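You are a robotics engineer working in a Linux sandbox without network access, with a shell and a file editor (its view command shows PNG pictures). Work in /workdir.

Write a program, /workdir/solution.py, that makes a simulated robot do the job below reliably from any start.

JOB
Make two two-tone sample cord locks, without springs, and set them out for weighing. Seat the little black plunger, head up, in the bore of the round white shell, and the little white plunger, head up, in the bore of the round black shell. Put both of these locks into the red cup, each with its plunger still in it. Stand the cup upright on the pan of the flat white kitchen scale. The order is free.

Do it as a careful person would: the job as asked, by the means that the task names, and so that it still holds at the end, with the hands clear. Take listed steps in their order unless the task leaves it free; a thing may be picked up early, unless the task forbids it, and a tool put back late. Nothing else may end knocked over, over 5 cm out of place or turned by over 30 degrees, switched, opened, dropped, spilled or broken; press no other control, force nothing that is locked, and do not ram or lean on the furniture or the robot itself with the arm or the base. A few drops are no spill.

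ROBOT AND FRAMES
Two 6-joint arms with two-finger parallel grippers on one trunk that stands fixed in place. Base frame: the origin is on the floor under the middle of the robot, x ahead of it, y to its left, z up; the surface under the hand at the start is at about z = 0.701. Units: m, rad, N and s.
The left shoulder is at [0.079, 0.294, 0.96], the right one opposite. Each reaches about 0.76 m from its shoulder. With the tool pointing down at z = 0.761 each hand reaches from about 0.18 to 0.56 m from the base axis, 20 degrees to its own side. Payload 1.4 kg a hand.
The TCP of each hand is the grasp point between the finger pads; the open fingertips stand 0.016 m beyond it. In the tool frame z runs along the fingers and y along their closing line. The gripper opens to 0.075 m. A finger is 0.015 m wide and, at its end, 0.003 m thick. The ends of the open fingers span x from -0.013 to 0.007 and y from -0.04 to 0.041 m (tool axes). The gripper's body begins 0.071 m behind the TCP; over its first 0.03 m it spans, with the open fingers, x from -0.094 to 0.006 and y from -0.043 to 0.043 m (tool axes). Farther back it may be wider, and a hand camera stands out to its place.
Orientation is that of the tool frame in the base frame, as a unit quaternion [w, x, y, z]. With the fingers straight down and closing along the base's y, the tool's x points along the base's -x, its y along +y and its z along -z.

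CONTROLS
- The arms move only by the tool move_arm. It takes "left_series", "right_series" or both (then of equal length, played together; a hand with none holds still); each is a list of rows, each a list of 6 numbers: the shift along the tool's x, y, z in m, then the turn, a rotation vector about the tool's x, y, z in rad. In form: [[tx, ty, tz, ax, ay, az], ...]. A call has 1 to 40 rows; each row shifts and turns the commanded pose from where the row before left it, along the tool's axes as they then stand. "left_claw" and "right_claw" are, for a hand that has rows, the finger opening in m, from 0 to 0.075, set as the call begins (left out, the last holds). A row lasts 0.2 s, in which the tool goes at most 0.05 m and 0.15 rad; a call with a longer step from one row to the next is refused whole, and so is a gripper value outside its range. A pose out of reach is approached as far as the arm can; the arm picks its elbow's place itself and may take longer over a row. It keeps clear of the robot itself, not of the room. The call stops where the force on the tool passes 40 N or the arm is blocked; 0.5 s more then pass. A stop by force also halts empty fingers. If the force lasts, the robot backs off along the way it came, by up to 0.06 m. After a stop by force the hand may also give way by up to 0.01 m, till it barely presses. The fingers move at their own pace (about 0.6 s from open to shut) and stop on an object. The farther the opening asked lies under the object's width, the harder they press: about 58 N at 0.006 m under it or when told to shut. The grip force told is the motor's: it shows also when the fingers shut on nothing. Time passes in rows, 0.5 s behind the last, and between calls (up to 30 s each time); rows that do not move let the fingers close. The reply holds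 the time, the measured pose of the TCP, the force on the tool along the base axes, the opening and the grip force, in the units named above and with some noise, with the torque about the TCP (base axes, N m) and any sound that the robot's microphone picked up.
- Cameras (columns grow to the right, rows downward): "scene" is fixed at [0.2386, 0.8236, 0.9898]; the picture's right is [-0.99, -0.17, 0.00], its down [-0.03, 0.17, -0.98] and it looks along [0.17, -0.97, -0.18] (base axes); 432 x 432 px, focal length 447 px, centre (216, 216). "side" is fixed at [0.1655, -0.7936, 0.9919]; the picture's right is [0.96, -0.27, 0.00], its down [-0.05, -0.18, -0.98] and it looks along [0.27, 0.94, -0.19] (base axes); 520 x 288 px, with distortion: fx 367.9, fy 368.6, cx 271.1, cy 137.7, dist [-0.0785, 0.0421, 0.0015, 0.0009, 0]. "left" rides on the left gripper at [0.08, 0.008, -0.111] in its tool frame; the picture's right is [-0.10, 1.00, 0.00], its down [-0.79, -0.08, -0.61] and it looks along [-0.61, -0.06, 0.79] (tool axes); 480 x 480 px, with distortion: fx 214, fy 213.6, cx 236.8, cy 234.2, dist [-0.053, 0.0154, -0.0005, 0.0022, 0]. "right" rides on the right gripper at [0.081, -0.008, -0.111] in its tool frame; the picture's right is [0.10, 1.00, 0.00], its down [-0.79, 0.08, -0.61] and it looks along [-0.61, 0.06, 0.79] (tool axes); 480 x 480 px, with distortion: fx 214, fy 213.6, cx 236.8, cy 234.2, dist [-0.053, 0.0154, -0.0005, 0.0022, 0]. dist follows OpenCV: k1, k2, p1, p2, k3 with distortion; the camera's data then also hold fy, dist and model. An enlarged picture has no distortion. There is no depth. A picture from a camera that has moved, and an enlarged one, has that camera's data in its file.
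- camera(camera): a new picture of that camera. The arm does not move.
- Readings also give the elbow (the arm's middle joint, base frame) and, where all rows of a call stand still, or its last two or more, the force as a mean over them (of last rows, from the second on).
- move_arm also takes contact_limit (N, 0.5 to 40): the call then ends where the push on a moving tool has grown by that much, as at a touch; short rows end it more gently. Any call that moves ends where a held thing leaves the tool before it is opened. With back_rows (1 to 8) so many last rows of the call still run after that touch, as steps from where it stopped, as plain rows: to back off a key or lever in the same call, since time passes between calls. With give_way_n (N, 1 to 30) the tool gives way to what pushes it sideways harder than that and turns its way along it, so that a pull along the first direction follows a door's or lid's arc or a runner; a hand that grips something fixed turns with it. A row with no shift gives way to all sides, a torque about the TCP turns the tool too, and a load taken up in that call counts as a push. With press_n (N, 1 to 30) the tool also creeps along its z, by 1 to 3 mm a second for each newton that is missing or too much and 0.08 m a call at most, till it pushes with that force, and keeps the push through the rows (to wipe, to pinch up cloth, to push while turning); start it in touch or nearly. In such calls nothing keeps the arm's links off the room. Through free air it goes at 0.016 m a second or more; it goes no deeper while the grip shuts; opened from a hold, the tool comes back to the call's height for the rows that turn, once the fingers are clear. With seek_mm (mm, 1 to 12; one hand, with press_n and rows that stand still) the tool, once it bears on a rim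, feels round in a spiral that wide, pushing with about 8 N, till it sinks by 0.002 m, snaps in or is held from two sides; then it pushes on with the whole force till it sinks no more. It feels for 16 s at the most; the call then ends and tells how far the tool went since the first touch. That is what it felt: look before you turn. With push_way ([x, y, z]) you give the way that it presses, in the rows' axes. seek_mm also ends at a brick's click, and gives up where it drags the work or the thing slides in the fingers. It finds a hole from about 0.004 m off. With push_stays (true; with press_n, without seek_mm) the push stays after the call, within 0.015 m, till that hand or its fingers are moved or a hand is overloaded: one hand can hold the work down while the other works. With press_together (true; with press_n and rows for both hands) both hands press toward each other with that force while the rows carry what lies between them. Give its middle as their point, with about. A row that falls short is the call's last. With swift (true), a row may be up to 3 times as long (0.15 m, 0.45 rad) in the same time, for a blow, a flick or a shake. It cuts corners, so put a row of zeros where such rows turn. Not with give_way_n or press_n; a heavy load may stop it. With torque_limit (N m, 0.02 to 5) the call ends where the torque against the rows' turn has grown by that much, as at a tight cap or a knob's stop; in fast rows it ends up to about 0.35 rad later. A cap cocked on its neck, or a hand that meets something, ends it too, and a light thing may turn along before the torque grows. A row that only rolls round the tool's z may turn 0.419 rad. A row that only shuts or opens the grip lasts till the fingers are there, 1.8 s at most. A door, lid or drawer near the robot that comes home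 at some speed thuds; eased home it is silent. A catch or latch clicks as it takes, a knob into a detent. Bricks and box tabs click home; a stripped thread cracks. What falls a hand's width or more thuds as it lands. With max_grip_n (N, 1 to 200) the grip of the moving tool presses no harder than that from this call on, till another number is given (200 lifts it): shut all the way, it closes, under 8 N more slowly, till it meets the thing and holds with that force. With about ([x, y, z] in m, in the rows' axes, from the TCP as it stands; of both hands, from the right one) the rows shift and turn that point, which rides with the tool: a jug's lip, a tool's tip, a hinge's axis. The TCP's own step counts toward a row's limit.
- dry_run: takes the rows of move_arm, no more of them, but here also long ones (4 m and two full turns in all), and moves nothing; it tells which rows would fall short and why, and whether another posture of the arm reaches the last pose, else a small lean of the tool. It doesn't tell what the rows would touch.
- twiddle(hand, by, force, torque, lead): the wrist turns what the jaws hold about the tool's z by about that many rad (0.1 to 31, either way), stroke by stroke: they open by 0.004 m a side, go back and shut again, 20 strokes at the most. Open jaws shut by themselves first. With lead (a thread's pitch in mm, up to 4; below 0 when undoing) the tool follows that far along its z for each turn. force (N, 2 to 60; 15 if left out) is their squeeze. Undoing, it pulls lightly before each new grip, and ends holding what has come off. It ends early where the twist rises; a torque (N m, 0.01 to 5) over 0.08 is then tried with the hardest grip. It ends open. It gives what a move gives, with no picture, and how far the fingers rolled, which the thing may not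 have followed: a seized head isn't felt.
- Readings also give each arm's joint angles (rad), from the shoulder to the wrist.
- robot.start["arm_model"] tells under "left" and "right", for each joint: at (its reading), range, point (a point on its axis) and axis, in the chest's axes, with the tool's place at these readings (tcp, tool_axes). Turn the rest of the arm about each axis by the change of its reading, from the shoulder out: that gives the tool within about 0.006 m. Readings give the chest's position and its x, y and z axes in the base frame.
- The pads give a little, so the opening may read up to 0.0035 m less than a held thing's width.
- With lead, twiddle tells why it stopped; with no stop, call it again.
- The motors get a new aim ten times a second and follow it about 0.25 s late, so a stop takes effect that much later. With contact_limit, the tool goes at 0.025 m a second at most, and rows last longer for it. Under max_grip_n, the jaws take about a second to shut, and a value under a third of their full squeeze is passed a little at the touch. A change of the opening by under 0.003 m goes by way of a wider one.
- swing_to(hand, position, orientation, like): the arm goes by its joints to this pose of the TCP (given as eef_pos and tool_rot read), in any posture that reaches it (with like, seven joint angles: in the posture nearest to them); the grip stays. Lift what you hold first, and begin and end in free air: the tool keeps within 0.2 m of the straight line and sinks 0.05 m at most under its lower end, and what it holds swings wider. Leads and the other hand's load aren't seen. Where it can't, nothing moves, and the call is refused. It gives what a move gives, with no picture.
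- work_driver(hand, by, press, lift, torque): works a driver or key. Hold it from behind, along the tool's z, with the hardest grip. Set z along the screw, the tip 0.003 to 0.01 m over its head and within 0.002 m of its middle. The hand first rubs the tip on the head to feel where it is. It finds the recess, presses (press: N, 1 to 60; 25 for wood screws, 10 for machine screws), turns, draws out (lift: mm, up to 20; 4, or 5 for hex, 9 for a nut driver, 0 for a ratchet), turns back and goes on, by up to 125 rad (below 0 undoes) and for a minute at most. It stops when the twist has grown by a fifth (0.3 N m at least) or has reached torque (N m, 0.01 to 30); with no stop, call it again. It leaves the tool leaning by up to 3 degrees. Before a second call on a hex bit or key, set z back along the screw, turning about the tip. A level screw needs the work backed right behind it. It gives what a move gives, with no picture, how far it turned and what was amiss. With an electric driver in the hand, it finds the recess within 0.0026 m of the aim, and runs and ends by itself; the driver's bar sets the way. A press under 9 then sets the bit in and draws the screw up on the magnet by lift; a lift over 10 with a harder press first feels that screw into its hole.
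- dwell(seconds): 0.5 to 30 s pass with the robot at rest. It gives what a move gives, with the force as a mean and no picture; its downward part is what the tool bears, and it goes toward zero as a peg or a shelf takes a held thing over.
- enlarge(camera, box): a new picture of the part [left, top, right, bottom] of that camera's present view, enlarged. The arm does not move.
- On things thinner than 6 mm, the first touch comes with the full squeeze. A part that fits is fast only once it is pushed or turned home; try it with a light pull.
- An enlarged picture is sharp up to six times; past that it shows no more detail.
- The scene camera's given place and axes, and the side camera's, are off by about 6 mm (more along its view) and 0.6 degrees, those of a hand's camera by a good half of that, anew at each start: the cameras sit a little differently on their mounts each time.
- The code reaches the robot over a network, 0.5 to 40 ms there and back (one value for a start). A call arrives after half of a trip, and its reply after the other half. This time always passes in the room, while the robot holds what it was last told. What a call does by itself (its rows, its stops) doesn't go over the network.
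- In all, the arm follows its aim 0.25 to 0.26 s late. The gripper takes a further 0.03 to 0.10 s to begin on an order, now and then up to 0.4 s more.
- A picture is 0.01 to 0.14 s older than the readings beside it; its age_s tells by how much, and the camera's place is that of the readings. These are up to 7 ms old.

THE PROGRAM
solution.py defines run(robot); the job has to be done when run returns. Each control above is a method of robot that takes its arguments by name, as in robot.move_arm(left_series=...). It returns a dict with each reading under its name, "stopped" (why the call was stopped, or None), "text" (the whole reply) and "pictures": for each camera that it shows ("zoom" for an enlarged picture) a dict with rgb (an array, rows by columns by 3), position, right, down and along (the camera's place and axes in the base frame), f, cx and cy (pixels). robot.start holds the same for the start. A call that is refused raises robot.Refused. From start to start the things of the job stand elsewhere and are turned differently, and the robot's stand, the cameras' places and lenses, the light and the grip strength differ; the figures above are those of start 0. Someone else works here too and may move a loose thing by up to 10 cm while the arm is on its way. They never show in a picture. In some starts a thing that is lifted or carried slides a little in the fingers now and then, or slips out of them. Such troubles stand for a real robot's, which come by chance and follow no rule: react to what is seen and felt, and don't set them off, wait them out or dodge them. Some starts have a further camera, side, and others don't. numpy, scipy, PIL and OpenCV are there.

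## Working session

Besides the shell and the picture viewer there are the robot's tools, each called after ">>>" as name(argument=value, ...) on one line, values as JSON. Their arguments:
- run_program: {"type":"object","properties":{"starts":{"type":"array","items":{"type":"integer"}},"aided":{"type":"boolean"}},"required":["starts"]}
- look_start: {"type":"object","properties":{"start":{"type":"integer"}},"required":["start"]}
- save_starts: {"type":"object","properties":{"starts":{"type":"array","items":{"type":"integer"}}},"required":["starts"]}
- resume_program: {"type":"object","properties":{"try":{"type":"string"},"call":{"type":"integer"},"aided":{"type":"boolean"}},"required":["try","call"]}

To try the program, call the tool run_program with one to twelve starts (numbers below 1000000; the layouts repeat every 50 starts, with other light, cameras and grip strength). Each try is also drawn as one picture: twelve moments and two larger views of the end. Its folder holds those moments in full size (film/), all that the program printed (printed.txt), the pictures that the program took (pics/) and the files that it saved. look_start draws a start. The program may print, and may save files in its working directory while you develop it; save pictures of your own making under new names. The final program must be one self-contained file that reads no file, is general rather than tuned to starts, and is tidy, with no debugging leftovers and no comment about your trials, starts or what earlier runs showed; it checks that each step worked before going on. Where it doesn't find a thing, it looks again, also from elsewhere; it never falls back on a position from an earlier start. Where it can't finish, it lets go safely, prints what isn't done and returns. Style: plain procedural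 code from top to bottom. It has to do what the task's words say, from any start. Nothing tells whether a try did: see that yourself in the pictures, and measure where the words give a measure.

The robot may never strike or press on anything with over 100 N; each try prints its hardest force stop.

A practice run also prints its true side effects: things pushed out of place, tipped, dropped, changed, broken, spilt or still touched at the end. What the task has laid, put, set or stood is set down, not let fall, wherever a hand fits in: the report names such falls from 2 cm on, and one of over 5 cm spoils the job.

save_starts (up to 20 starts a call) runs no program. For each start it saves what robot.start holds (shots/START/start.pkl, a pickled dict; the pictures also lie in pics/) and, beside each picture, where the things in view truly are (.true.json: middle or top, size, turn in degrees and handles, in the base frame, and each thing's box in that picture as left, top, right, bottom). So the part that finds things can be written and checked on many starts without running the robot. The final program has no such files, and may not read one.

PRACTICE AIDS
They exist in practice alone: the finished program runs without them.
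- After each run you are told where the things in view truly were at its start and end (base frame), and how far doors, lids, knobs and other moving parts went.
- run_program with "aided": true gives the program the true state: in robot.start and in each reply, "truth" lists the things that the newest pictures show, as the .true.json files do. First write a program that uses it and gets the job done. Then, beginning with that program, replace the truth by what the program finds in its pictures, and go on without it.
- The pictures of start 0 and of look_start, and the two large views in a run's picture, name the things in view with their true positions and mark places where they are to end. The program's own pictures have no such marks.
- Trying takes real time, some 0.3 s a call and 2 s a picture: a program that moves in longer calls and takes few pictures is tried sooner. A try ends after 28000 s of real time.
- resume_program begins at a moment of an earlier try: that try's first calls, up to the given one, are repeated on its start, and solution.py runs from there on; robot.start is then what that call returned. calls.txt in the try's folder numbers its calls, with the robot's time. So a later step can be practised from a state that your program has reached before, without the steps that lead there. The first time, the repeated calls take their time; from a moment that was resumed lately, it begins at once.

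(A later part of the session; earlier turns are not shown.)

```bash
cd /workdir; cut -c1-170 runs/064_start714/log.txt | head -90; sed -n 55,80p runs/064_start714/calls.txt
```

```text
  2.9 #-1  bowl  0.290 [] 169
  2.9 #-1   scale 0.117 [0.53 0.39 0.72] 1.093
  2.9 #0 cup [448. 148. 766.] (array([447.72, 146.45, 768.51]), array([ 1.24, -0.5 , 56.98]), np.float64(0.87))
  2.9 #1   blob [242.  79. 709.] ('shell', 'black', array([244.,  74., 715.]), 0.87, 0.27)
  2.9 #2   blob [314. 174. 709.] ('shell', 'white', array([313., 168., 717.]), 0.89, 0.8)
  2.9 #3   blob [385. -91. 709.] ('plunger', 'black', array([384., -91., 713.]), 0.78, 0.36)
  2.9 #4   blob [334. -48. 709.] ('plunger', 'white', array([333., -48., 711.]), 0.75, 1.11)
  6.7 #4  bowl  0.435 [[0.58, -0.36]] 416
  6.7 #4   scale 0.588 [0.62 0.11 0.72] 0.008
  6.7 #5   blob [730. -87. 709.] None
  6.7 #6   blob [727. -50. 709.] None
  6.7 #7   blob [572.  23. 709.] None
  6.7 #8   blob [526.  32. 709.] None
  6.7 #9   blob [554.  22. 709.] None
  6.7 #10   blob [515. 104. 709.] None
  6.7 #11   blob [517.  57. 709.] None
  6.7 #12   blob [520. 131. 709.] None
  6.7 #13   blob [590.  23. 709.] None
 17.6 #13  bowl  0.341 [[0.58, -0.36]] 549
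 17.6 #13   scale 0.186 [0.35 0.27 0.72] 3.088
 17.6 #14 cup [450. 130. 766.] (array([455.52, 130.52, 763.35]), array([ 1.55,  1.1 , 56.97]), np.float64(0.85))
 17.6 #15   blob [248.  64. 709.] ('shell', 'black', array([249.,  67., 714.]), 0.9, 0.31)
 17.6 #16   blob [321. 157. 709.] ('shell', 'white', array([322., 158., 709.]), 0.86, 1.0)
 17.6 #17   blob [334. -62. 709.] ('plunger', 'white', array([333., -58., 713.]), 0.76, 1.13)
 17.6 #18   blob [ 384. -106.  709.] ('plunger', 'black', array([380., -98., 719.]), 0.67, 0.27)
 21.6 #18  bowl  0.749 [[0.58, -0.36], [0.504, 0.29000000000000004]] 708
 21.6 #18   scale 0.527 [0.64 0.1  0.72] -0.027
 21.6 #19 cup [458. 136. 766.] (array([457.56, 135.36, 766.16]), array([ 0.05,  0.77, 56.99]), np.float64(0.95))
 21.6 #20   blob [505. 446. 709.] None
 21.6 #21   blob [473. 384. 709.] None
 21.6 #22   blob [738. 209. 709.] None
 21.6 #23   blob [529. 179. 709.] None
 21.6 #24   blob [611. 231. 709.] None
 21.6 #24 CALIBRATED [-0.23  0.14 -0.03 -0.26  1.47  1.05 -0.19  0.5  -0.07 -1.06  0.82  0.87] 0.302 11
 21.6 #24  bowl  0.282 [] 167
 21.6 #24   scale 0.131 [0.55 0.38 0.72] 1.023
 21.6 #24  bowl  0.434 [[0.584, -0.364]] 414
 21.6 #24   scale 0.569 [0.64 0.11 0.72] 0.008
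 21.6 #24  bowl  0.342 [[0.584, -0.364]] 533
 21.6 #24   scale 0.152 [0.43 0.15 0.72] 2.983
 21.6 #24  bowl  0.733 [[0.584, -0.364], [0.508, 0.30000000000000004]] 690
 21.6 #24   scale 0.533 [0.64 0.12 0.72] 0.008
 21.6 #24 SEAT black [('shell', 'black'), ('plunger', 'white')] 0.260 0.475 right 0.100
 47.0 #24 HAND right [0.33 0.03 0.7 ] [array([ 0.1, -0.6,  0.6]), array([-0. , -0.7,  1.2]), array([ 0. , -0.6,  0.7])]
 47.0 #24 over right ('shell', 'black') 0.090 0.080 [0.26 0.07 0.71 1.24 0.1  0.  ]
 50.3 #25     hole shell 4.700 48 rel -23
 50.3 #25  bowl  0.174 [[0.584, -0.364], [0.508, 0.30000000000000004]] 690
 50.3 #26 cup [452. 140. 766.] (array([465.06, 149.59, 759.03]), array([ 0.66, -0.76, 56.99]), np.float64(0.93))
 50.3 #26 over right ('shell', 'black') 0.040 0.108 [0.26 0.08 0.71 1.24 0.1  0.  ]
 52.8 #27     hole shell 8.500 48 rel -23
 52.8 #27 over right ('plunger', 'white') 0.090 0.076 [ 0.34 -0.05  0.71  1.02  0.1   0.  ]
 55.5 #28     hole plunger 6.600 75 rel 17
 55.5 #28  bowl  0.175 [[0.584, -0.364], [0.508, 0.30000000000000004]] 498
 55.5 #28 over right ('plunger', 'white') 0.040 0.113 [ 0.35 -0.05  0.71  1.17  0.1   0.  ]
 58.2 #29     hole plunger 6.700 75 rel 8
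 58.2 #29 SEAT black [] 0.084 0.583 right 0.100
 58.2 #29 over right ('plunger', 'white') 0.040 0.463 [ 0.35 -0.05  0.71  1.62  0.1   0.  ]
 63.1 #30     hole plunger 7.900 75 rel -18
 63.1 #30   miss [ 9.02  1.75 42.56] [ 1.05 -2.24 56.95] 0.842
 64.6 #31     hole plunger 3.500 72 rel -21
 64.6 #31   miss [ 1.8  -2.42 10.17] [ 0.9  -2.82 56.92] 0.763
 65.6 #32     hole plunger 3.400 72 rel -21
 65.6 #32   miss [-0.44  0.03 -1.39] [ 0.97 -2.97 56.91] 0.747
 67.3 #33     hole plunger 1.700 72 rel -21
 67.3 #33   miss [-0.04  0.47 -1.97] [ 0.97 -3.04 56.91] 0.742
 68.3 #34     hole plunger 2.400 72 rel -21
 68.3 #34   miss [-0.73 -0.34 -1.03] [ 0.81 -2.88 56.92] 0.738
 70.9 #34   shut 5 8.800 22.600
 70.9 #34   grip 8.800
 71.9 #34   rose 20.870 8.800
 73.6 #34   shut 15 8.800 22.000
 73.6 #35   held [-1.76 -0.   15.22] [-2.11  0.29 15.2  -0.84] 0.824
 73.6 #35 over right ('shell', 'black') 0.040 0.150 [0.26 0.08 0.71 1.23 0.1  0.  ]
 75.8 #36     hole shell 6.100 48 rel -22
 76.9 #37   held [-2.11  0.29 15.2 ] [-2.16  0.3  15.33 -0.68] 0.775
 76.9 #38     hole shell 7.600 48 rel -20
 78.3 #39   bore miss [ 0.7   0.3  -3.24]
 78.3 #39   OVER 0 [ 0.7  0.3 -3.2] 
 80.2 #40   IN True [1.7 0.4 3.1] 
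 82.0 #41   IN True [1.3 0.3 6.4] 
 85.4 #41   LET GO 
 85.4 #41 PUSH ('shell', 'black') 0.221 right 0.100
 85.4 #41 over right ('shell', 'black') 0.040 0.101 [0.26 0.07 0.71 1.23 0.1  0.  ]
 87.2 #42     hole shell 7.300 48 rel -23
 90.2 #42   miss [ 8.41 -0.4  17.53] [-0.  0. 57.] 0.692
 91.2 #43     hole shell 5.300 48 rel -22
 91.2 #43   miss [-0.14 -1.71 -1.66] [-0.  0. 57.] 0.769
 92.0 #44     hole shell 4.500 48 rel -22
 92.0 #44   miss [-2.58 -0.6  -2.44] [-0.  0. 57.] 0.769
 92.9 #45     hole shell 5.500 48 rel -23
55 63.1 s move_arm
56 63.1 s enlarge
57 64.6 s move_arm
58 64.6 s enlarge
59 65.6 s move_arm
60 65.6 s enlarge
61 67.3 s move_arm
62 67.3 s enlarge
63 68.3 s move_arm
64 68.3 s enlarge
65 70.9 s move_arm
66 71.9 s move_arm
67 73.6 s move_arm
68 73.6 s enlarge
69 75.8 s move_arm
70 75.9 s enlarge
71 76.9 s move_arm
72 76.9 s enlarge
73 77.0 s enlarge
74 78.3 s move_arm
75 78.3 s enlarge
76 80.2 s move_arm
77 80.2 s enlarge
78 82.0 s move_arm
79 82.0 s enlarge
80 83.0 s move_arm
```

```bash
cd /workdir; cat > solution.py <<'E'
def run(robot):
    s = robot.start
    print({k: s[k] for k in s if 'opening' in k or 'grip' in k or k == 'clock'})
    for force in (5, 5, 5, 8, 15):
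        r = robot.move_arm(right_series=[[0.0] * 6] * 6, max_grip_n=force, right_claw=0.0)
        print(force, r['clock'], r['right_opening'], r['right_grip_force'], r['stopped'])
        print(r['text'][:300])
        robot.enlarge(camera='right', box=[160, 150, 320, 310])
E
```

```text
(no output)
```

>>> resume_program(try="063_start714", call=84)

```text
start 714: the program ran to its end; ended at 108 s after 10 calls; force stops 0; side effects: white plunger is still touched; picture: runs/065_start714/film.png
truly, at the start (base frame, m): cord lock plunger middle [0.392, -0.095, 0.709], turned 44.0 degrees; shell bore top [0.328, 0.167, 0.702], turned -57.0 degrees; cord lock plunger middle [0.341, -0.051, 0.709], turned -107.0 degrees; shell bore top [0.255, 0.074, 0.702], turned -133.0 degrees; cord lock shell middle [0.255, 0.074, 0.709], turned -133.0 degrees; red cup for rejects middle [0.46, 0.14, 0.734], turned -90.0 degrees; cord lock shell middle [0.328, 0.167, 0.709], turned -57.0 degrees; kitchen scale pan top [0.658, 0.11, 0.719], turned -90.0 degrees; captive push button middle [0.459, 0.301, 0.724], slid to -0.0 (shut 0.0, open 0.003); cord lock middle [0.458, 0.279, 0.718], turned 20.0 degrees; cord lock middle [0.459, 0.301, 0.717], turned -157.0 degrees; cord lock middle [0.473, 0.259, 0.718], turned -3.0 degrees; cord lock middle [0.463, 0.326, 0.718], turned 151.0 degrees; cord lock middle [0.491, 0.259, 0.718], turned -14.0 degrees; cord lock middle [0.489, 0.298, 0.718], turned 122.0 degrees; cord lock middle [0.482, 0.324, 0.718], turned 180.0 degrees
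truly, at the end (base frame, m): cord lock plunger middle [0.392, -0.095, 0.709], turned 44.0 degrees; shell bore top [0.328, 0.167, 0.702], turned -57.0 degrees; cord lock plunger middle [0.342, -0.048, 0.706], turned -107.0 degrees; shell bore top [0.255, 0.074, 0.702], turned -133.0 degrees; cord lock shell middle [0.255, 0.074, 0.709], turned -133.0 degrees; red cup for rejects middle [0.46, 0.14, 0.734], turned -90.0 degrees; cord lock shell middle [0.328, 0.167, 0.709], turned -57.0 degrees; kitchen scale pan top [0.658, 0.11, 0.719], turned -90.0 degrees; small spring middle [0.394, -0.066, 0.703], turned -161.0 degrees; small spring middle [0.403, -0.069, 0.703], turned -159.0 degrees; small spring middle [0.425, -0.04, 0.703], turned -90.0 degrees; small spring middle [0.396, 0.018, 0.703], turned -4.0 degrees; small spring middle [0.406, 0.01, 0.703], turned 176.0 degrees; small spring middle [0.388, 0.025, 0.703], turned -76.0 degrees; small spring middle [0.414, 0.016, 0.703], turned 114.0 degrees; small spring middle [0.405, 0.026, 0.703], turned -121.0 degrees
truly, parts that move: captive push button slides from 0 (shut) to 3 (open) mm: -0 at the start, -0 to -0 on the way, -0 at the end; kitchen scale tare button slides from 0 (shut) to 2 (open) mm: -0 at the start, -0 to -0 on the way, -0 at the end
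{'clock': 98.6, 'left_opening': 0.075, 'left_grip_force': 0.1, 'right_opening': 0.0181, 'right_grip_force': 0.0}
5 100.9 0.0091 9.1 None
clock: 100.9
left_eef_pos: [0.301, 0.3934, 0.9659]
left_tool_rot: [0.001, -0.14, 0.99, -0.011]
left_contact_force: [0.6, -0.7, 0.2]
left_mean force: [0.11, -0.19, 0.04]
left_ft_torque: [-0.01, -0.02, 0.0]
left_opening: 0.075
left_grip_force: 0.1
left_joint angles: [-0.368, 0.117, 0.0, 1.758, 1.271, 
5 102.7 0.0091 9.3 None
clock: 102.7
left_eef_pos: [0.301, 0.3934, 0.9659]
left_tool_rot: [0.001, -0.14, 0.99, -0.011]
left_contact_force: [0.5, -0.4, 0.6]
left_mean force: [0.06, -0.1, -0.21]
left_ft_torque: [0.04, -0.05, -0.01]
left_opening: 0.075
left_grip_force: 0.0
left_joint angles: [-0.368, 0.117, 0.0, 1.758, 1.271,
5 104.4 0.0091 9.4 None
clock: 104.4
left_eef_pos: [0.301, 0.3934, 0.9659]
left_tool_rot: [0.001, -0.14, 0.99, -0.011]
left_contact_force: [-0.2, 0.1, 0.6]
left_mean force: [0.06, -0.15, -0.06]
left_ft_torque: [-0.01, -0.03, 0.0]
left_opening: 0.075
left_grip_force: 0.0
left_joint angles: [-0.368, 0.117, 0.0, 1.758, 1.271,
8 106.1 0.0091 9.1 None
clock: 106.1
left_eef_pos: [0.301, 0.3934, 0.9659]
left_tool_rot: [0.001, -0.14, 0.99, -0.011]
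left_contact_force: [0.0, -0.7, 0.3]
left_mean force: [0.11, -0.08, 0.01]
left_ft_torque: [0.06, -0.02, 0.02]
left_opening: 0.075
left_grip_force: 0.0
left_joint angles: [-0.368, 0.117, 0.0, 1.758, 1.271, 
15 107.8 0.009 17.1 None
clock: 107.8
left_eef_pos: [0.301, 0.3934, 0.9659]
left_tool_rot: [0.001, -0.14, 0.99, -0.011]
left_contact_force: [0.1, -0.5, 0.2]
left_mean force: [0.26, -0.09, 0.17]
left_ft_torque: [0.04, -0.01, -0.01]
left_opening: 0.075
left_grip_force: 0.1
left_joint angles: [-0.368, 0.117, 0.0, 1.758, 1.271,
```

```bash
cd /workdir; ls runs/065_start714/pics; python3 - <<'E'
from PIL import Image, ImageDraw
import glob,os
fs=sorted(glob.glob('runs/065_start714/pics/*_zoom.png'))[-6:]
W=480
im=Image.new('RGB',(3*W,2*W))
for i,f in enumerate(fs):
    a=Image.open(f).convert('RGB').resize((W,W)); ImageDraw.Draw(a).text((4,4),os.path.basename(f),fill=(255,0,0))
    im.paste(a,((i%3)*W,(i//3)*W))
im.save('view/a.png'); print(im.size,len(fs))
E
```

```text
099_zoom.json
099_zoom.png
101_zoom.json
101_zoom.png
104_zoom.json
104_zoom.png
106_zoom.json
106_zoom.png
108_zoom.json
108_zoom.png
110_zoom.json
110_zoom.png
(1440, 960) 6
```

View /workdir/view/a.png

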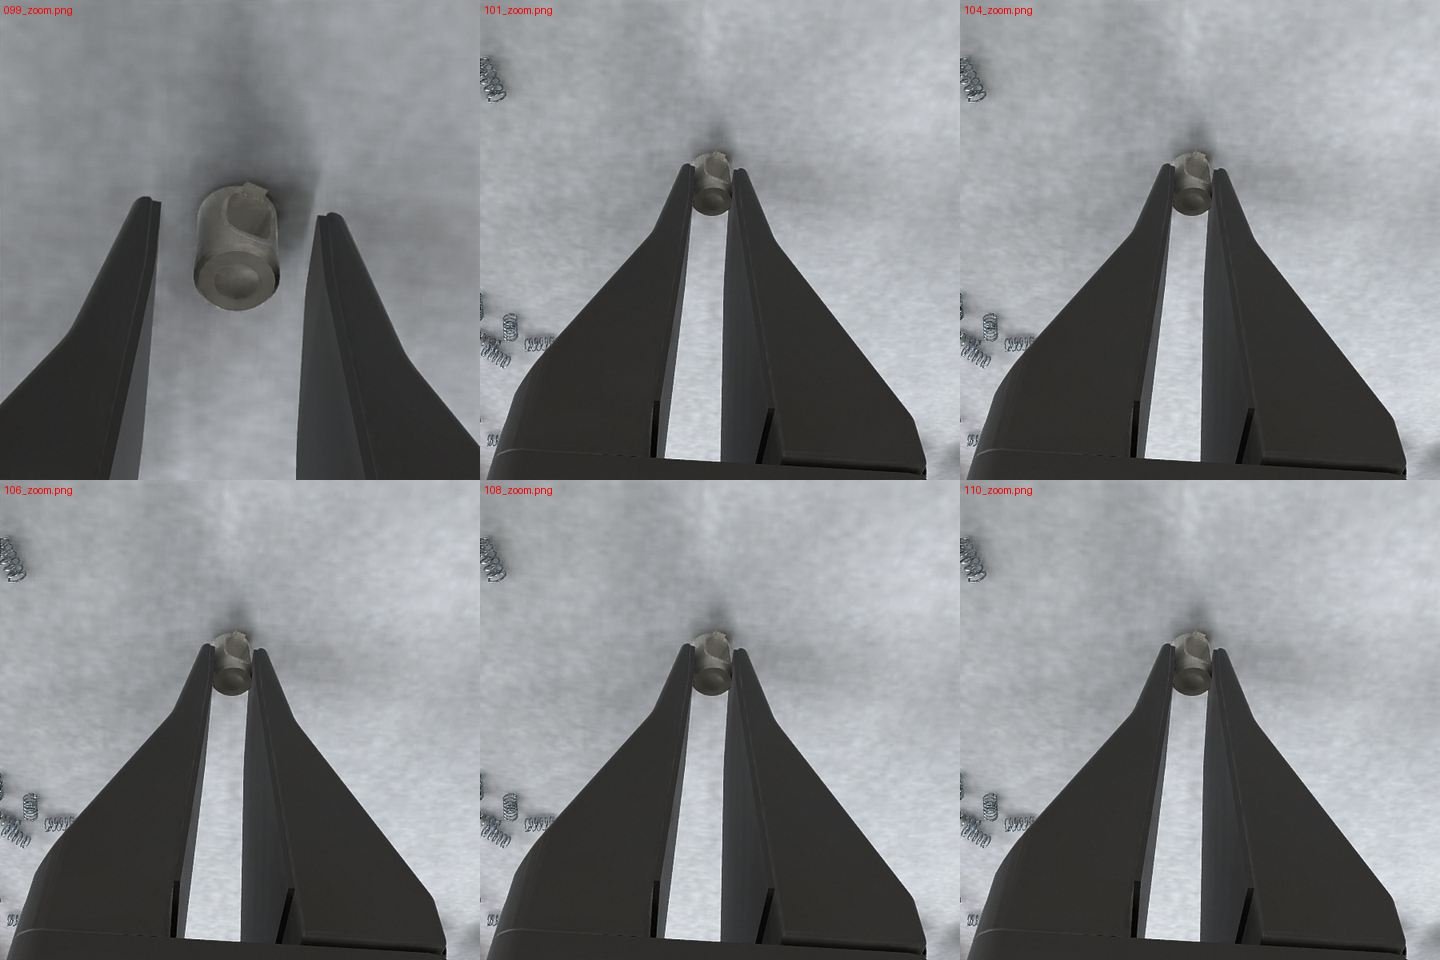

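```bash
cd /workdir; cat > solution.py <<'E'
import numpy as np
def run(robot):
    def T(label):
        r = robot.camera(camera='right')
        t = min((t for t in r['truth'] if t['name'] == 'cord lock plunger'), key=lambda t: np.linalg.norm(np.array(t['centre'])[:2] - [0.341, -0.05]))
        print(label, t['centre'], t['tilt'], 'open', r['right_opening'], r['right_grip_force'], r['right_eef_pos'], r['right_contact_force'])
    T('start')
    robot.move_arm(right_series=[[0.0] * 6] * 6, max_grip_n=5, right_claw=0.0); T('shut5')
    robot.move_arm(right_series=[[0.0] * 6] * 6, max_grip_n=25, right_claw=0.0); T('shut25')
    for k in range(6):
        robot.move_arm(right_series=[[0, 0, -0.003, 0, 0, 0]] * 2); T('lift')
    robot.enlarge(camera='right', box=[160, 150, 320, 310])
E
```

```text
(no output)
```

>>> resume_program(try="063_start714", call=84, aided=true)

```text
start 714: the program crashed; ended at 99 s after 1 calls; force stops 0; side effects: none; picture: runs/066_start714/film.png
truly, at the start (base frame, m): cord lock plunger middle [0.392, -0.095, 0.709], turned 44.0 degrees; shell bore top [0.328, 0.167, 0.702], turned -57.0 degrees; cord lock plunger middle [0.341, -0.051, 0.709], turned -107.0 degrees; shell bore top [0.255, 0.074, 0.702], turned -133.0 degrees; cord lock shell middle [0.255, 0.074, 0.709], turned -133.0 degrees; red cup for rejects middle [0.46, 0.14, 0.734], turned -90.0 degrees; cord lock shell middle [0.328, 0.167, 0.709], turned -57.0 degrees; kitchen scale pan top [0.658, 0.11, 0.719], turned -90.0 degrees; captive push button middle [0.459, 0.301, 0.724], slid to -0.0 (shut 0.0, open 0.003); cord lock middle [0.458, 0.279, 0.718], turned 20.0 degrees; cord lock middle [0.459, 0.301, 0.717], turned -157.0 degrees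; cord lock middle [0.473, 0.259, 0.718], turned -3.0 degrees; cord lock middle [0.463, 0.326, 0.718], turned 151.0 degrees; cord lock middle [0.491, 0.259, 0.718], turned -14.0 degrees; cord lock middle [0.489, 0.298, 0.718], turned 122.0 degrees; cord lock middle [0.482, 0.324, 0.718], turned 180.0 degrees
truly, at the end (base frame, m): cord lock plunger middle [0.392, -0.095, 0.709], turned 44.0 degrees; shell bore top [0.328, 0.167, 0.702], turned -57.0 degrees; cord lock plunger middle [0.343, -0.048, 0.706], turned -107.0 degrees; shell bore top [0.255, 0.074, 0.702], turned -133.0 degrees; cord lock shell middle [0.255, 0.074, 0.709], turned -133.0 degrees; red cup for rejects middle [0.46, 0.14, 0.734], turned -90.0 degrees; cord lock shell middle [0.328, 0.167, 0.709], turned -57.0 degrees; kitchen scale pan top [0.658, 0.11, 0.719], turned -90.0 degrees; small spring middle [0.394, -0.066, 0.703], turned -161.0 degrees; small spring middle [0.403, -0.069, 0.703], turned -159.0 degrees; small spring middle [0.425, -0.04, 0.703], turned -90.0 degrees; small spring middle [0.396, 0.018, 0.703], turned -4.0 degrees; small spring middle [0.406, 0.01, 0.703], turned 176.0 degrees; small spring middle [0.414, 0.016, 0.703], turned 114.0 degrees; small spring middle [0.405, 0.026, 0.703], turned -121.0 degrees; small spring middle [0.415, 0.026, 0.703], turned 47.0 degrees
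truly, parts that move: captive push button slides from 0 (shut) to 3 (open) mm: -0 at the start, -0 to -0 on the way, -0 at the end
Traceback (most recent call last):
  File "solution.py", line 7, in run
    T('start')
    ~^^^^^^^^^
  File "solution.py", line 6, in T
    print(label, t['centre'], t['tilt'], 'open', r['right_opening'], r['right_grip_force'], r['right_eef_pos'], r['right_contact_force'])
                                                 ~^^^^^^^^^^^^^^^^^
KeyError: 'right_opening'
```

```bash
cd /workdir; cat > solution.py <<'E'
import numpy as np
def run(robot):
    def T(label, m):
        r = robot.camera(camera='right')
        t = min((t for t in r['truth'] if t['name'] == 'cord lock plunger'), key=lambda t: np.linalg.norm(np.array(t['centre'])[:2] - [0.341, -0.05]))
        print(label, t['centre'], t['tilt'], 'open', m['right_opening'], m['right_grip_force'], m['right_eef_pos'], m['right_contact_force'], m['stopped'])
    T('start', robot.start)
    T('shut5', robot.move_arm(right_series=[[0.0] * 6] * 6, max_grip_n=5, right_claw=0.0))
    T('shut25', robot.move_arm(right_series=[[0.0] * 6] * 6, max_grip_n=25, right_claw=0.0))
    for k in range(7):
        T('lift', robot.move_arm(right_series=[[0, 0, -0.003, 0, 0, 0]] * 2))
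    robot.enlarge(camera='right', box=[160, 150, 320, 310])
E
```

```text
(no output)
```

>>> resume_program(try="063_start714", call=84, aided=true)

```text
start 714: the program ran to its end; ended at 109 s after 20 calls; force stops 0; side effects: none; picture: runs/067_start714/film.png
truly, at the start (base frame, m): cord lock plunger middle [0.392, -0.095, 0.709], turned 44.0 degrees; shell bore top [0.328, 0.167, 0.702], turned -57.0 degrees; cord lock plunger middle [0.341, -0.051, 0.709], turned -107.0 degrees; shell bore top [0.255, 0.074, 0.702], turned -133.0 degrees; cord lock shell middle [0.255, 0.074, 0.709], turned -133.0 degrees; red cup for rejects middle [0.46, 0.14, 0.734], turned -90.0 degrees; cord lock shell middle [0.328, 0.167, 0.709], turned -57.0 degrees; kitchen scale pan top [0.658, 0.11, 0.719], turned -90.0 degrees; captive push button middle [0.459, 0.301, 0.724], slid to -0.0 (shut 0.0, open 0.003); cord lock middle [0.458, 0.279, 0.718], turned 20.0 degrees; cord lock middle [0.459, 0.301, 0.717], turned -157.0 degrees; cord lock middle [0.473, 0.259, 0.718], turned -3.0 degrees; cord lock middle [0.463, 0.326, 0.718], turned 151.0 degrees; cord lock middle [0.491, 0.259, 0.718], turned -14.0 degrees; cord lock middle [0.489, 0.298, 0.718], turned 122.0 degrees; cord lock middle [0.482, 0.324, 0.718], turned 180.0 degrees
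truly, at the end (base frame, m): cord lock plunger middle [0.392, -0.095, 0.709], turned 44.0 degrees; shell bore top [0.328, 0.167, 0.702], turned -57.0 degrees; cord lock plunger middle [0.343, -0.048, 0.706], turned -107.0 degrees; shell bore top [0.255, 0.074, 0.702], turned -133.0 degrees; cord lock shell middle [0.255, 0.074, 0.709], turned -133.0 degrees; red cup for rejects middle [0.46, 0.14, 0.734], turned -90.0 degrees; cord lock shell middle [0.328, 0.167, 0.709], turned -57.0 degrees; kitchen scale pan top [0.658, 0.11, 0.719], turned -90.0 degrees; small spring middle [0.394, -0.066, 0.703], turned -161.0 degrees; small spring middle [0.403, -0.069, 0.703], turned -159.0 degrees; small spring middle [0.425, -0.04, 0.703], turned -90.0 degrees; small spring middle [0.396, 0.018, 0.703], turned -4.0 degrees; small spring middle [0.406, 0.01, 0.703], turned 176.0 degrees; small spring middle [0.388, 0.025, 0.703], turned -76.0 degrees; small spring middle [0.414, 0.016, 0.703], turned 114.0 degrees; small spring middle [0.405, 0.026, 0.703], turned -121.0 degrees
truly, parts that move: captive push button slides from 0 (shut) to 3 (open) mm: -0 at the start, -0 to -0 on the way, -0 at the end
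start [0.343, -0.048, 0.706] 1 open 0.0181 0.1 [0.3436, -0.0479, 0.7225] [0.2, -1.6, -2.1] None
shut5 [0.342, -0.048, 0.706] 5 open 0.0091 8.8 [0.343, -0.0472, 0.7227] [1.6, 1.6, 0.6] None
shut25 [0.342, -0.048, 0.706] 5 open 0.0088 21.6 [0.3429, -0.0472, 0.7227] [0.3, -1.0, 0.7] None
lift [0.342, -0.048, 0.706] 5 open 0.0088 21.4 [0.3429, -0.0475, 0.7231] [0.8, 0.5, -4.1] None
lift [0.342, -0.048, 0.706] 5 open 0.0088 21.9 [0.3436, -0.0487, 0.7237] [5.5, 6.3, -7.8] None
lift [0.342, -0.048, 0.706] 4 open 0.0088 21.7 [0.343, -0.0494, 0.7237] [4.6, 4.9, -9.4] None
lift [0.342, -0.048, 0.706] 4 open 0.0088 21.2 [0.3434, -0.0497, 0.7242] [5.6, 5.6, -15.0] None
lift [0.343, -0.048, 0.706] 4 open 0.0088 21.4 [0.3436, -0.0498, 0.7243] [4.4, 5.9, -15.9] None
lift [0.342, -0.048, 0.706] 4 open 0.0088 22.1 [0.3437, -0.05, 0.7248] [5.9, 6.1, -17.7] None
lift [0.343, -0.048, 0.706] 1 open 0.0 18.5 [0.3516, -0.044, 0.7699] [-0.1, 0.4, 1.6] stopped in row 2 (right hand): the held thing left the tool; the commanded pose is now the measured one
```

```bash
cd /workdir; grep -n "PEG\b\|PEG_\|^TABLE\|^TIP\|^BALL" dev/src/[1-5]*.py | head -20; cat > solution.py <<'E'
import numpy as np
def run(robot):
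    def T(label, m):
        r = robot.camera(camera='right')
        t = min((t for t in r['truth'] if t['name'] == 'cord lock plunger'), key=lambda t: np.linalg.norm(np.array(t['centre'])[:2] - [0.341, -0.05]))
        print(label, m['clock'], t['centre'], t['tilt'], 'open', m['right_opening'], m['right_grip_force'], m['right_eef_pos'], m['right_contact_force'], m['stopped'])
    T('start', robot.start)
    T('shut5', robot.move_arm(right_series=[[0.0] * 6] * 6, max_grip_n=5, right_claw=0.0))
    robot.enlarge(camera='right', box=[160, 150, 320, 310])
    for k in range(4):
        T('lift', robot.move_arm(right_series=[[0, 0, -0.003, 0, 0, 0]] * 2))
    robot.enlarge(camera='right', box=[160, 150, 320, 310])
E
```

```text
dev/src/10_kin.py:11:TIP = 0.016  # the fingertips' place along the tool's z
dev/src/10_kin.py:16:TABLE = 0.701
dev/src/30_fit.py:6:BALL = 0.0095  # a shell is a ball of this radius,
dev/src/30_fit.py:7:BALL_BELOW, BALL_ABOVE = 0.0082, 0.0076  # cut off so far below and above its middle,
dev/src/30_fit.py:10:PEG, PEG_HEIGHT = 0.00477, 0.0152  # a plunger's radius and height,
dev/src/30_fit.py:68:    foot = middle - PEG_HEIGHT / 2 * axis
dev/src/30_fit.py:70:    limit = np.arccos(min(0.9, 1.3 * PEG / np.linalg.norm(np.cross(foot, axis))))
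dev/src/30_fit.py:71:    curves = [ring(foot + SKIRT_AT * axis, axis, PEG, np.linspace(-limit, limit, 40), skirt_way),
dev/src/30_fit.py:74:        curves += face_outline(foot + PEG_HEIGHT * axis, axis)
dev/src/30_fit.py:76:    for flank in ring(foot, axis, PEG, np.array([-limit, limit]), -foot)[0]:
dev/src/55_measure.py:106:    return [(np.column_stack([np.sqrt(PEG ** 2 - y ** 2), y, z]), 0.0), (np.linspace(barb[:-1], barb[1:], 8, axis=1).reshape(-1, 3), 0.3)]
```

>>> resume_program(try="063_start714", call=64, aided=true)

```text
start 714: the program ran to its end; ended at 79 s after 13 calls; force stops 0; side effects: white plunger is still touched; picture: runs/068_start714/film.png
truly, at the start (base frame, m): cord lock plunger middle [0.392, -0.095, 0.709], turned 44.0 degrees; shell bore top [0.328, 0.167, 0.702], turned -57.0 degrees; cord lock plunger middle [0.341, -0.051, 0.709], turned -107.0 degrees; shell bore top [0.255, 0.074, 0.702], turned -133.0 degrees; cord lock shell middle [0.255, 0.074, 0.709], turned -133.0 degrees; red cup for rejects middle [0.46, 0.14, 0.734], turned -90.0 degrees; cord lock shell middle [0.328, 0.167, 0.709], turned -57.0 degrees; kitchen scale pan top [0.658, 0.11, 0.719], turned -90.0 degrees; captive push button middle [0.459, 0.301, 0.724], slid to -0.0 (shut 0.0, open 0.003); cord lock middle [0.458, 0.279, 0.718], turned 20.0 degrees; cord lock middle [0.459, 0.301, 0.717], turned -157.0 degrees; cord lock middle [0.473, 0.259, 0.718], turned -3.0 degrees; cord lock middle [0.463, 0.326, 0.718], turned 151.0 degrees; cord lock middle [0.491, 0.259, 0.718], turned -14.0 degrees; cord lock middle [0.489, 0.298, 0.718], turned 122.0 degrees; cord lock middle [0.482, 0.324, 0.718], turned 180.0 degrees
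truly, at the end (base frame, m): cord lock plunger middle [0.392, -0.095, 0.709], turned 44.0 degrees; shell bore top [0.328, 0.167, 0.702], turned -57.0 degrees; cord lock plunger middle [0.342, -0.052, 0.731], turned -108.0 degrees; shell bore top [0.255, 0.074, 0.702], turned -133.0 degrees; cord lock shell middle [0.255, 0.074, 0.709], turned -133.0 degrees; red cup for rejects middle [0.46, 0.14, 0.734], turned -90.0 degrees; cord lock shell middle [0.328, 0.167, 0.709], turned -57.0 degrees; kitchen scale pan top [0.658, 0.11, 0.719], turned -90.0 degrees; small spring middle [0.394, -0.066, 0.703], turned -161.0 degrees; small spring middle [0.403, -0.069, 0.703], turned -159.0 degrees; small spring middle [0.425, -0.04, 0.703], turned -90.0 degrees; small spring middle [0.396, 0.018, 0.703], turned -4.0 degrees; small spring middle [0.406, 0.01, 0.703], turned 176.0 degrees; small spring middle [0.388, 0.025, 0.703], turned -76.0 degrees; small spring middle [0.414, 0.016, 0.703], turned 114.0 degrees; small spring middle [0.405, 0.026, 0.703], turned -121.0 degrees
truly, parts that move: captive push button slides from 0 (shut) to 3 (open) mm: -0 at the start, -0 to -0 on the way, -0 at the end; kitchen scale tare button slides from 0 (shut) to 2 (open) mm: -0 at the start, -0 to -0 on the way, -0 at the end
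start 73.0 [0.341, -0.051, 0.709] 0 open 0.0174 0.0 [0.3421, -0.052, 0.7233] [3.0, 2.2, -2.6] None
shut5 75.3 [0.343, -0.051, 0.709] 1 open 0.0085 21.7 [0.343, -0.0507, 0.7249] [1.7, 0.9, -0.3] None
lift 76.2 [0.343, -0.05, 0.713] 1 open 0.0085 22.0 [0.3441, -0.0508, 0.7289] [1.7, 1.6, -2.6] None
lift 77.2 [0.343, -0.051, 0.719] 1 open 0.0085 21.8 [0.3438, -0.0509, 0.7345] [2.7, 3.5, -2.6] None
lift 78.1 [0.341, -0.052, 0.725] 1 open 0.0085 21.6 [0.343, -0.0532, 0.7405] [-1.5, 0.1, -1.8] None
lift 79.1 [0.342, -0.052, 0.731] 1 open 0.0085 21.7 [0.3432, -0.0533, 0.7465] [-0.2, 1.0, -2.5] None
```

```bash
cd /workdir; cat > solution.py <<'E'
import numpy as np
def run(robot):
    def T(label, m):
        r = robot.camera(camera='right')
        t = min((t for t in r['truth'] if t['name'] == 'cord lock plunger'), key=lambda t: np.linalg.norm(np.array(t['centre'])[:2] - [0.341, -0.05]))
        print(label, m['clock'], t['centre'], t['tilt'], 'open', m['right_opening'], m['right_grip_force'], m['right_eef_pos'], m['right_contact_force'], m['stopped'])
    T('start', robot.start)
    robot.enlarge(camera='right', box=[160, 150, 320, 310])
    T('shut', robot.move_arm(right_series=[[0.0] * 6] * 6, max_grip_n=200, right_claw=0.0))
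    for k in range(9):
        m = robot.move_arm(right_series=[[0, 0, -0.003, 0, 0, 0]] * 3)
        T('lift', m)
        if m['stopped']: break
    robot.enlarge(camera='right', box=[160, 150, 320, 310])
E
sed -n 6,16p dev/src/30_fit.py
```

```text
BALL = 0.0095  # a shell is a ball of this radius,
BALL_BELOW, BALL_ABOVE = 0.0082, 0.0076  # cut off so far below and above its middle,
BORE = 0.0054  # with a bore of this radius
HOLE, HOLE_AT = 0.0033, 0.0011  # its cord hole's radius, and its height over the middle
PEG, PEG_HEIGHT = 0.00477, 0.0152  # a plunger's radius and height,
HEAD, SKIRT_AT, HEAD_AT = 0.00495, 0.0026, 0.0141  # its head's radius, and the heights of its two widest edges
BARREL, WAIST = 0.0125, 0.00465  # its length without the pin at its foot, and its mean radius
FACE, DIMPLE, PIN = 0.0043, 0.0025, 0.00145  # the radii of its top face, of the dimple in that, and of the pin


def camera_axes(picture):
```

>>> resume_program(try="063_start714", call=65, aided=true)

```text
start 714: the program ran to its end; ended at 81 s after 11 calls; force stops 0; side effects: none; picture: runs/069_start714/film.png
truly, at the start (base frame, m): cord lock plunger middle [0.392, -0.095, 0.709], turned 44.0 degrees; shell bore top [0.328, 0.167, 0.702], turned -57.0 degrees; cord lock plunger middle [0.341, -0.051, 0.709], turned -107.0 degrees; shell bore top [0.255, 0.074, 0.702], turned -133.0 degrees; cord lock shell middle [0.255, 0.074, 0.709], turned -133.0 degrees; red cup for rejects middle [0.46, 0.14, 0.734], turned -90.0 degrees; cord lock shell middle [0.328, 0.167, 0.709], turned -57.0 degrees; kitchen scale pan top [0.658, 0.11, 0.719], turned -90.0 degrees; captive push button middle [0.459, 0.301, 0.724], slid to -0.0 (shut 0.0, open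 0.003); cord lock middle [0.458, 0.279, 0.718], turned 20.0 degrees; cord lock middle [0.459, 0.301, 0.717], turned -157.0 degrees; cord lock middle [0.473, 0.259, 0.718], turned -3.0 degrees; cord lock middle [0.463, 0.326, 0.718], turned 151.0 degrees; cord lock middle [0.491, 0.259, 0.718], turned -14.0 degrees; cord lock middle [0.489, 0.298, 0.718], turned 122.0 degrees; cord lock middle [0.482, 0.324, 0.718], turned 180.0 degrees
truly, at the end (base frame, m): cord lock plunger middle [0.392, -0.095, 0.709], turned 44.0 degrees; shell bore top [0.328, 0.167, 0.702], turned -57.0 degrees; cord lock plunger middle [0.341, -0.051, 0.706], turned -106.0 degrees; shell bore top [0.255, 0.074, 0.702], turned -133.0 degrees; cord lock shell middle [0.255, 0.074, 0.709], turned -133.0 degrees; red cup for rejects middle [0.46, 0.14, 0.734], turned -90.0 degrees; cord lock shell middle [0.328, 0.167, 0.709], turned -57.0 degrees; kitchen scale pan top [0.658, 0.11, 0.719], turned -90.0 degrees; small spring middle [0.394, -0.066, 0.703], turned -161.0 degrees; small spring middle [0.403, -0.069, 0.703], turned -159.0 degrees; small spring middle [0.425, -0.04, 0.703], turned -90.0 degrees; small spring middle [0.396, 0.018, 0.703], turned -4.0 degrees; small spring middle [0.406, 0.01, 0.703], turned 176.0 degrees; small spring middle [0.388, 0.025, 0.703], turned -76.0 degrees; small spring middle [0.414, 0.016, 0.703], turned 114.0 degrees; small spring middle [0.405, 0.026, 0.703], turned -121.0 degrees
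truly, parts that move: captive push button slides from 0 (shut) to 3 (open) mm: -0 at the start, -0 to -0 on the way, -0 at the end
start 75.6 [0.341, -0.05, 0.706] 5 open 0.0085 20.9 [0.3419, -0.0501, 0.7274] [0.0, 2.0, 0.6] None
shut 77.3 [0.341, -0.05, 0.706] 5 open 0.0085 21.0 [0.3419, -0.0501, 0.7274] [1.1, 0.9, -0.3] None
lift 78.5 [0.341, -0.05, 0.706] 5 open 0.0085 21.1 [0.3421, -0.0507, 0.7278] [3.4, 2.9, -3.9] None
lift 79.6 [0.341, -0.05, 0.706] 5 open 0.0085 21.2 [0.3418, -0.052, 0.7284] [2.7, 3.6, -8.8] None
lift 80.8 [0.341, -0.051, 0.706] 1 open 0.0 45.0 [0.3445, -0.0508, 0.7492] [-1.7, -1.4, 0.6] stopped in row 3 (right hand): the held thing left the tool; the commanded pose is now the measured one
```

```bash
cd /workdir; cat > solution.py <<'E'
import numpy as np, time
def run(robot):
    def T(label, m):
        t = min((t for t in m['truth'] if t['name'] == 'cord lock plunger'), key=lambda t: np.linalg.norm(np.array(t['centre'])[:2] - [0.341, -0.05]), default=None) if m.get('truth') else None
        print(label, m['clock'], t and (t['centre'], t['tilt']), 'open', m['right_opening'], m['right_grip_force'], m['right_eef_pos'], m['stopped'])
    T('start', robot.start)
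    Z = [[0.0] * 6]
    for i, (claw, lim) in enumerate([(0.009, 5), (0.009, 5), (0.0085, 5), (0.0085, 5), (0.008, 5), (0.008, 5), (0.0095, 5), (0.01, 5), (0.009, 200), (0.0085, 200)]):
        time.sleep(0.3 + 0.013 * i)
        T('shut %s %s' % (claw, lim), robot.move_arm(right_series=Z * 6, max_grip_n=lim, right_claw=claw))
        if i % 2:
            T('   then 0', robot.move_arm(right_series=Z * 6, max_grip_n=5, right_claw=0.0))
        robot.move_arm(right_series=Z * 4, right_claw=0.0175)
    robot.enlarge(camera='right', box=[160, 150, 320, 310])
E
```

```text
(no output)
```

>>> resume_program(try="063_start714", call=64, aided=true)

```text
start 714: the program ran to its end; ended at 122 s after 26 calls; force stops 0; side effects: none; picture: runs/070_start714/film.png
truly, at the start (base frame, m): cord lock plunger middle [0.392, -0.095, 0.709], turned 44.0 degrees; shell bore top [0.328, 0.167, 0.702], turned -57.0 degrees; cord lock plunger middle [0.341, -0.051, 0.709], turned -107.0 degrees; shell bore top [0.255, 0.074, 0.702], turned -133.0 degrees; cord lock shell middle [0.255, 0.074, 0.709], turned -133.0 degrees; red cup for rejects middle [0.46, 0.14, 0.734], turned -90.0 degrees; cord lock shell middle [0.328, 0.167, 0.709], turned -57.0 degrees; kitchen scale pan top [0.658, 0.11, 0.719], turned -90.0 degrees; captive push button middle [0.459, 0.301, 0.724], slid to -0.0 (shut 0.0, open 0.003); cord lock middle [0.458, 0.279, 0.718], turned 20.0 degrees; cord lock middle [0.459, 0.301, 0.717], turned -157.0 degrees; cord lock middle [0.473, 0.259, 0.718], turned -3.0 degrees; cord lock middle [0.463, 0.326, 0.718], turned 151.0 degrees; cord lock middle [0.491, 0.259, 0.718], turned -14.0 degrees; cord lock middle [0.489, 0.298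, 0.718], turned 122.0 degrees; cord lock middle [0.482, 0.324, 0.718], turned 180.0 degrees
truly, at the end (base frame, m): cord lock plunger middle [0.392, -0.095, 0.709], turned 44.0 degrees; shell bore top [0.328, 0.167, 0.702], turned -57.0 degrees; cord lock plunger middle [0.337, -0.048, 0.706], turned -106.0 degrees; shell bore top [0.255, 0.074, 0.702], turned -133.0 degrees; cord lock shell middle [0.255, 0.074, 0.709], turned -133.0 degrees; red cup for rejects middle [0.46, 0.14, 0.734], turned -90.0 degrees; cord lock shell middle [0.328, 0.167, 0.709], turned -57.0 degrees; kitchen scale pan top [0.658, 0.11, 0.719], turned -90.0 degrees; small spring middle [0.394, -0.066, 0.703], turned -161.0 degrees; small spring middle [0.403, -0.069, 0.703], turned -159.0 degrees; small spring middle [0.425, -0.04, 0.703], turned -90.0 degrees; small spring middle [0.396, 0.018, 0.703], turned -4.0 degrees; small spring middle [0.406, 0.01, 0.703], turned 176.0 degrees; small spring middle [0.388, 0.025, 0.703], turned -76.0 degrees; small spring middle [0.414, 0.016, 0.703], turned 114.0 degrees; small spring middle [0.405, 0.026, 0.703], turned -121.0 degrees
truly, parts that move: captive push button slides from 0 (shut) to 3 (open) mm: -0 at the start, -0 to -0 on the way, -0 at the end
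start 73.0 ([0.341, -0.051, 0.709], 0) open 0.0174 0.1 [0.3421, -0.0517, 0.7234] None
shut 0.009 5 75.4 ([0.341, -0.05, 0.706], 5) open 0.0092 2.2 [0.3416, -0.0491, 0.7278] None
shut 0.009 5 79.8 ([0.337, -0.048, 0.706], 1) open 0.0104 0.0 [0.3456, -0.046, 0.7319] None
   then 0 81.7 ([0.337, -0.048, 0.706], 1) open 0.0 25.2 [0.3454, -0.0463, 0.7314] None
shut 0.0085 5 85.6 ([0.337, -0.048, 0.706], 1) open 0.008 0.0 [0.345, -0.0466, 0.731] None
shut 0.0085 5 89.6 ([0.337, -0.048, 0.706], 1) open 0.0081 0.1 [0.3451, -0.0466, 0.7309] None
   then 0 91.5 ([0.337, -0.048, 0.706], 1) open 0.0001 0.0 [0.345, -0.0464, 0.7309] None
shut 0.008 5 95.5 ([0.337, -0.048, 0.706], 1) open 0.0076 0.0 [0.345, -0.0464, 0.7309] None
shut 0.008 5 99.5 ([0.337, -0.048, 0.706], 1) open 0.0083 0.0 [0.345, -0.0465, 0.7308] None
   then 0 101.4 ([0.337, -0.048, 0.706], 1) open 0.0006 0.1 [0.3452, -0.0467, 0.7308] None
shut 0.0095 5 105.4 ([0.337, -0.048, 0.706], 1) open 0.0106 0.1 [0.345, -0.0466, 0.7307] None
shut 0.01 5 109.2 ([0.337, -0.048, 0.706], 1) open 0.0106 0.1 [0.345, -0.0467, 0.7306] None
   then 0 111.2 ([0.337, -0.048, 0.706], 1) open 0.0 20.8 [0.3449, -0.0466, 0.7306] None
shut 0.009 200 114.8 ([0.337, -0.048, 0.706], 1) open 0.008 0.1 [0.3449, -0.0466, 0.7305] None
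shut 0.0085 200 118.5 ([0.337, -0.048, 0.706], 1) open 0.008 0.1 [0.3449, -0.0466, 0.7305] None
   then 0 120.4 ([0.337, -0.048, 0.706], 1) open 0.0 0.0 [0.3449, -0.0466, 0.7305] None
```

```bash
cd /workdir; cat > solution.py <<'E'
import numpy as np, time
def run(robot):
    def T(label, m):
        r = robot.enlarge(camera='right', box=[200, 170, 280, 250])
        t = min((t for t in r['truth'] if t['name'] == 'cord lock plunger'), key=lambda t: np.linalg.norm(np.array(t['centre'])[:2] - [0.341, -0.05]), default=None)
        print(label, m['clock'], t and (t['centre'], t['tilt']), 'open', m['right_opening'], m['right_grip_force'], m['right_eef_pos'], m['right_tool_rot'], m['stopped'])
    T('start', robot.start)
    Z = [[0.0] * 6]
    for claw in (0.0143, 0.0112, 0.008, 0.0):
        time.sleep(0.3)
        T('shut %s' % claw, robot.move_arm(right_series=Z * 3, max_grip_n=5, right_claw=claw))
E
```

```text
(no output)
```

>>> resume_program(try="063_start714", call=64, aided=true)

```text
start 714: the program ran to its end; ended at 79 s after 9 calls; force stops 0; side effects: white plunger is still touched; picture: runs/071_start714/film.png
truly, at the start (base frame, m): cord lock plunger middle [0.392, -0.095, 0.709], turned 44.0 degrees; shell bore top [0.328, 0.167, 0.702], turned -57.0 degrees; cord lock plunger middle [0.341, -0.051, 0.709], turned -107.0 degrees; shell bore top [0.255, 0.074, 0.702], turned -133.0 degrees; cord lock shell middle [0.255, 0.074, 0.709], turned -133.0 degrees; red cup for rejects middle [0.46, 0.14, 0.734], turned -90.0 degrees; cord lock shell middle [0.328, 0.167, 0.709], turned -57.0 degrees; kitchen scale pan top [0.658, 0.11, 0.719], turned -90.0 degrees; captive push button middle [0.459, 0.301, 0.724],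 slid to -0.0 (shut 0.0, open 0.003); cord lock middle [0.458, 0.279, 0.718], turned 20.0 degrees; cord lock middle [0.459, 0.301, 0.717], turned -157.0 degrees; cord lock middle [0.473, 0.259, 0.718], turned -3.0 degrees; cord lock middle [0.463, 0.326, 0.718], turned 151.0 degrees; cord lock middle [0.491, 0.259, 0.718], turned -14.0 degrees; cord lock middle [0.489, 0.298, 0.718], turned 122.0 degrees; cord lock middle [0.482, 0.324, 0.718], turned 180.0 degrees
truly, at the end (base frame, m): cord lock plunger middle [0.392, -0.095, 0.709], turned 44.0 degrees; shell bore top [0.328, 0.167, 0.702], turned -57.0 degrees; cord lock plunger middle [0.343, -0.05, 0.709], turned -107.0 degrees; shell bore top [0.255, 0.074, 0.702], turned -133.0 degrees; cord lock shell middle [0.255, 0.074, 0.709], turned -133.0 degrees; red cup for rejects middle [0.46, 0.14, 0.734], turned -90.0 degrees; cord lock shell middle [0.328, 0.167, 0.709], turned -57.0 degrees; kitchen scale pan top [0.658, 0.11, 0.719], turned -90.0 degrees; small spring middle [0.394, -0.066, 0.703], turned -161.0 degrees; small spring middle [0.403, -0.069, 0.703], turned -159.0 degrees; small spring middle [0.425, -0.04, 0.703], turned -90.0 degrees; small spring middle [0.396, 0.018, 0.703], turned -4.0 degrees; small spring middle [0.406, 0.01, 0.703], turned 176.0 degrees; small spring middle [0.388, 0.025, 0.703], turned -76.0 degrees; small spring middle [0.414, 0.016, 0.703], turned 114.0 degrees; small spring middle [0.405, 0.026, 0.703], turned -121.0 degrees
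truly, parts that move: captive push button slides from 0 (shut) to 3 (open) mm: -0 at the start, -0 to -0 on the way, -0 at the end
start 73.0 ([0.341, -0.051, 0.709], 0) open 0.0174 0.1 [0.3421, -0.0517, 0.7234] [-0.031, 0.729, -0.682, -0.044] None
shut 0.0143 74.4 ([0.341, -0.051, 0.709], 0) open 0.0134 0.1 [0.3433, -0.0503, 0.7241] [-0.037, 0.73, -0.681, -0.043] None
shut 0.0112 76.3 ([0.344, -0.051, 0.709], 0) open 0.0154 0.1 [0.3428, -0.0507, 0.724] [-0.037, 0.73, -0.681, -0.044] None
shut 0.008 77.8 ([0.343, -0.051, 0.709], 2) open 0.0087 22.2 [0.3428, -0.0506, 0.724] [-0.037, 0.73, -0.681, -0.044] None
shut 0.0 79.2 ([0.343, -0.05, 0.709], 2) open 0.0087 22.4 [0.3428, -0.0506, 0.7241] [-0.037, 0.73, -0.681, -0.044] None
```

```bash
cd /workdir; python3 - <<'E'
from PIL import Image, ImageDraw
import glob,os
fs=sorted(glob.glob('runs/071_start714/pics/*_zoom.png'))[-6:]
W=480
im=Image.new('RGB',(3*W,2*W))
for i,f in enumerate(fs):
    a=Image.open(f).convert('RGB').resize((W,W)); ImageDraw.Draw(a).text((4,4),os.path.basename(f),fill=(255,0,0))
    im.paste(a,((i%3)*W,(i//3)*W))
im.save('view/a.png'); print(im.size,len(fs))
E
```

```text
(1440, 960) 6
```

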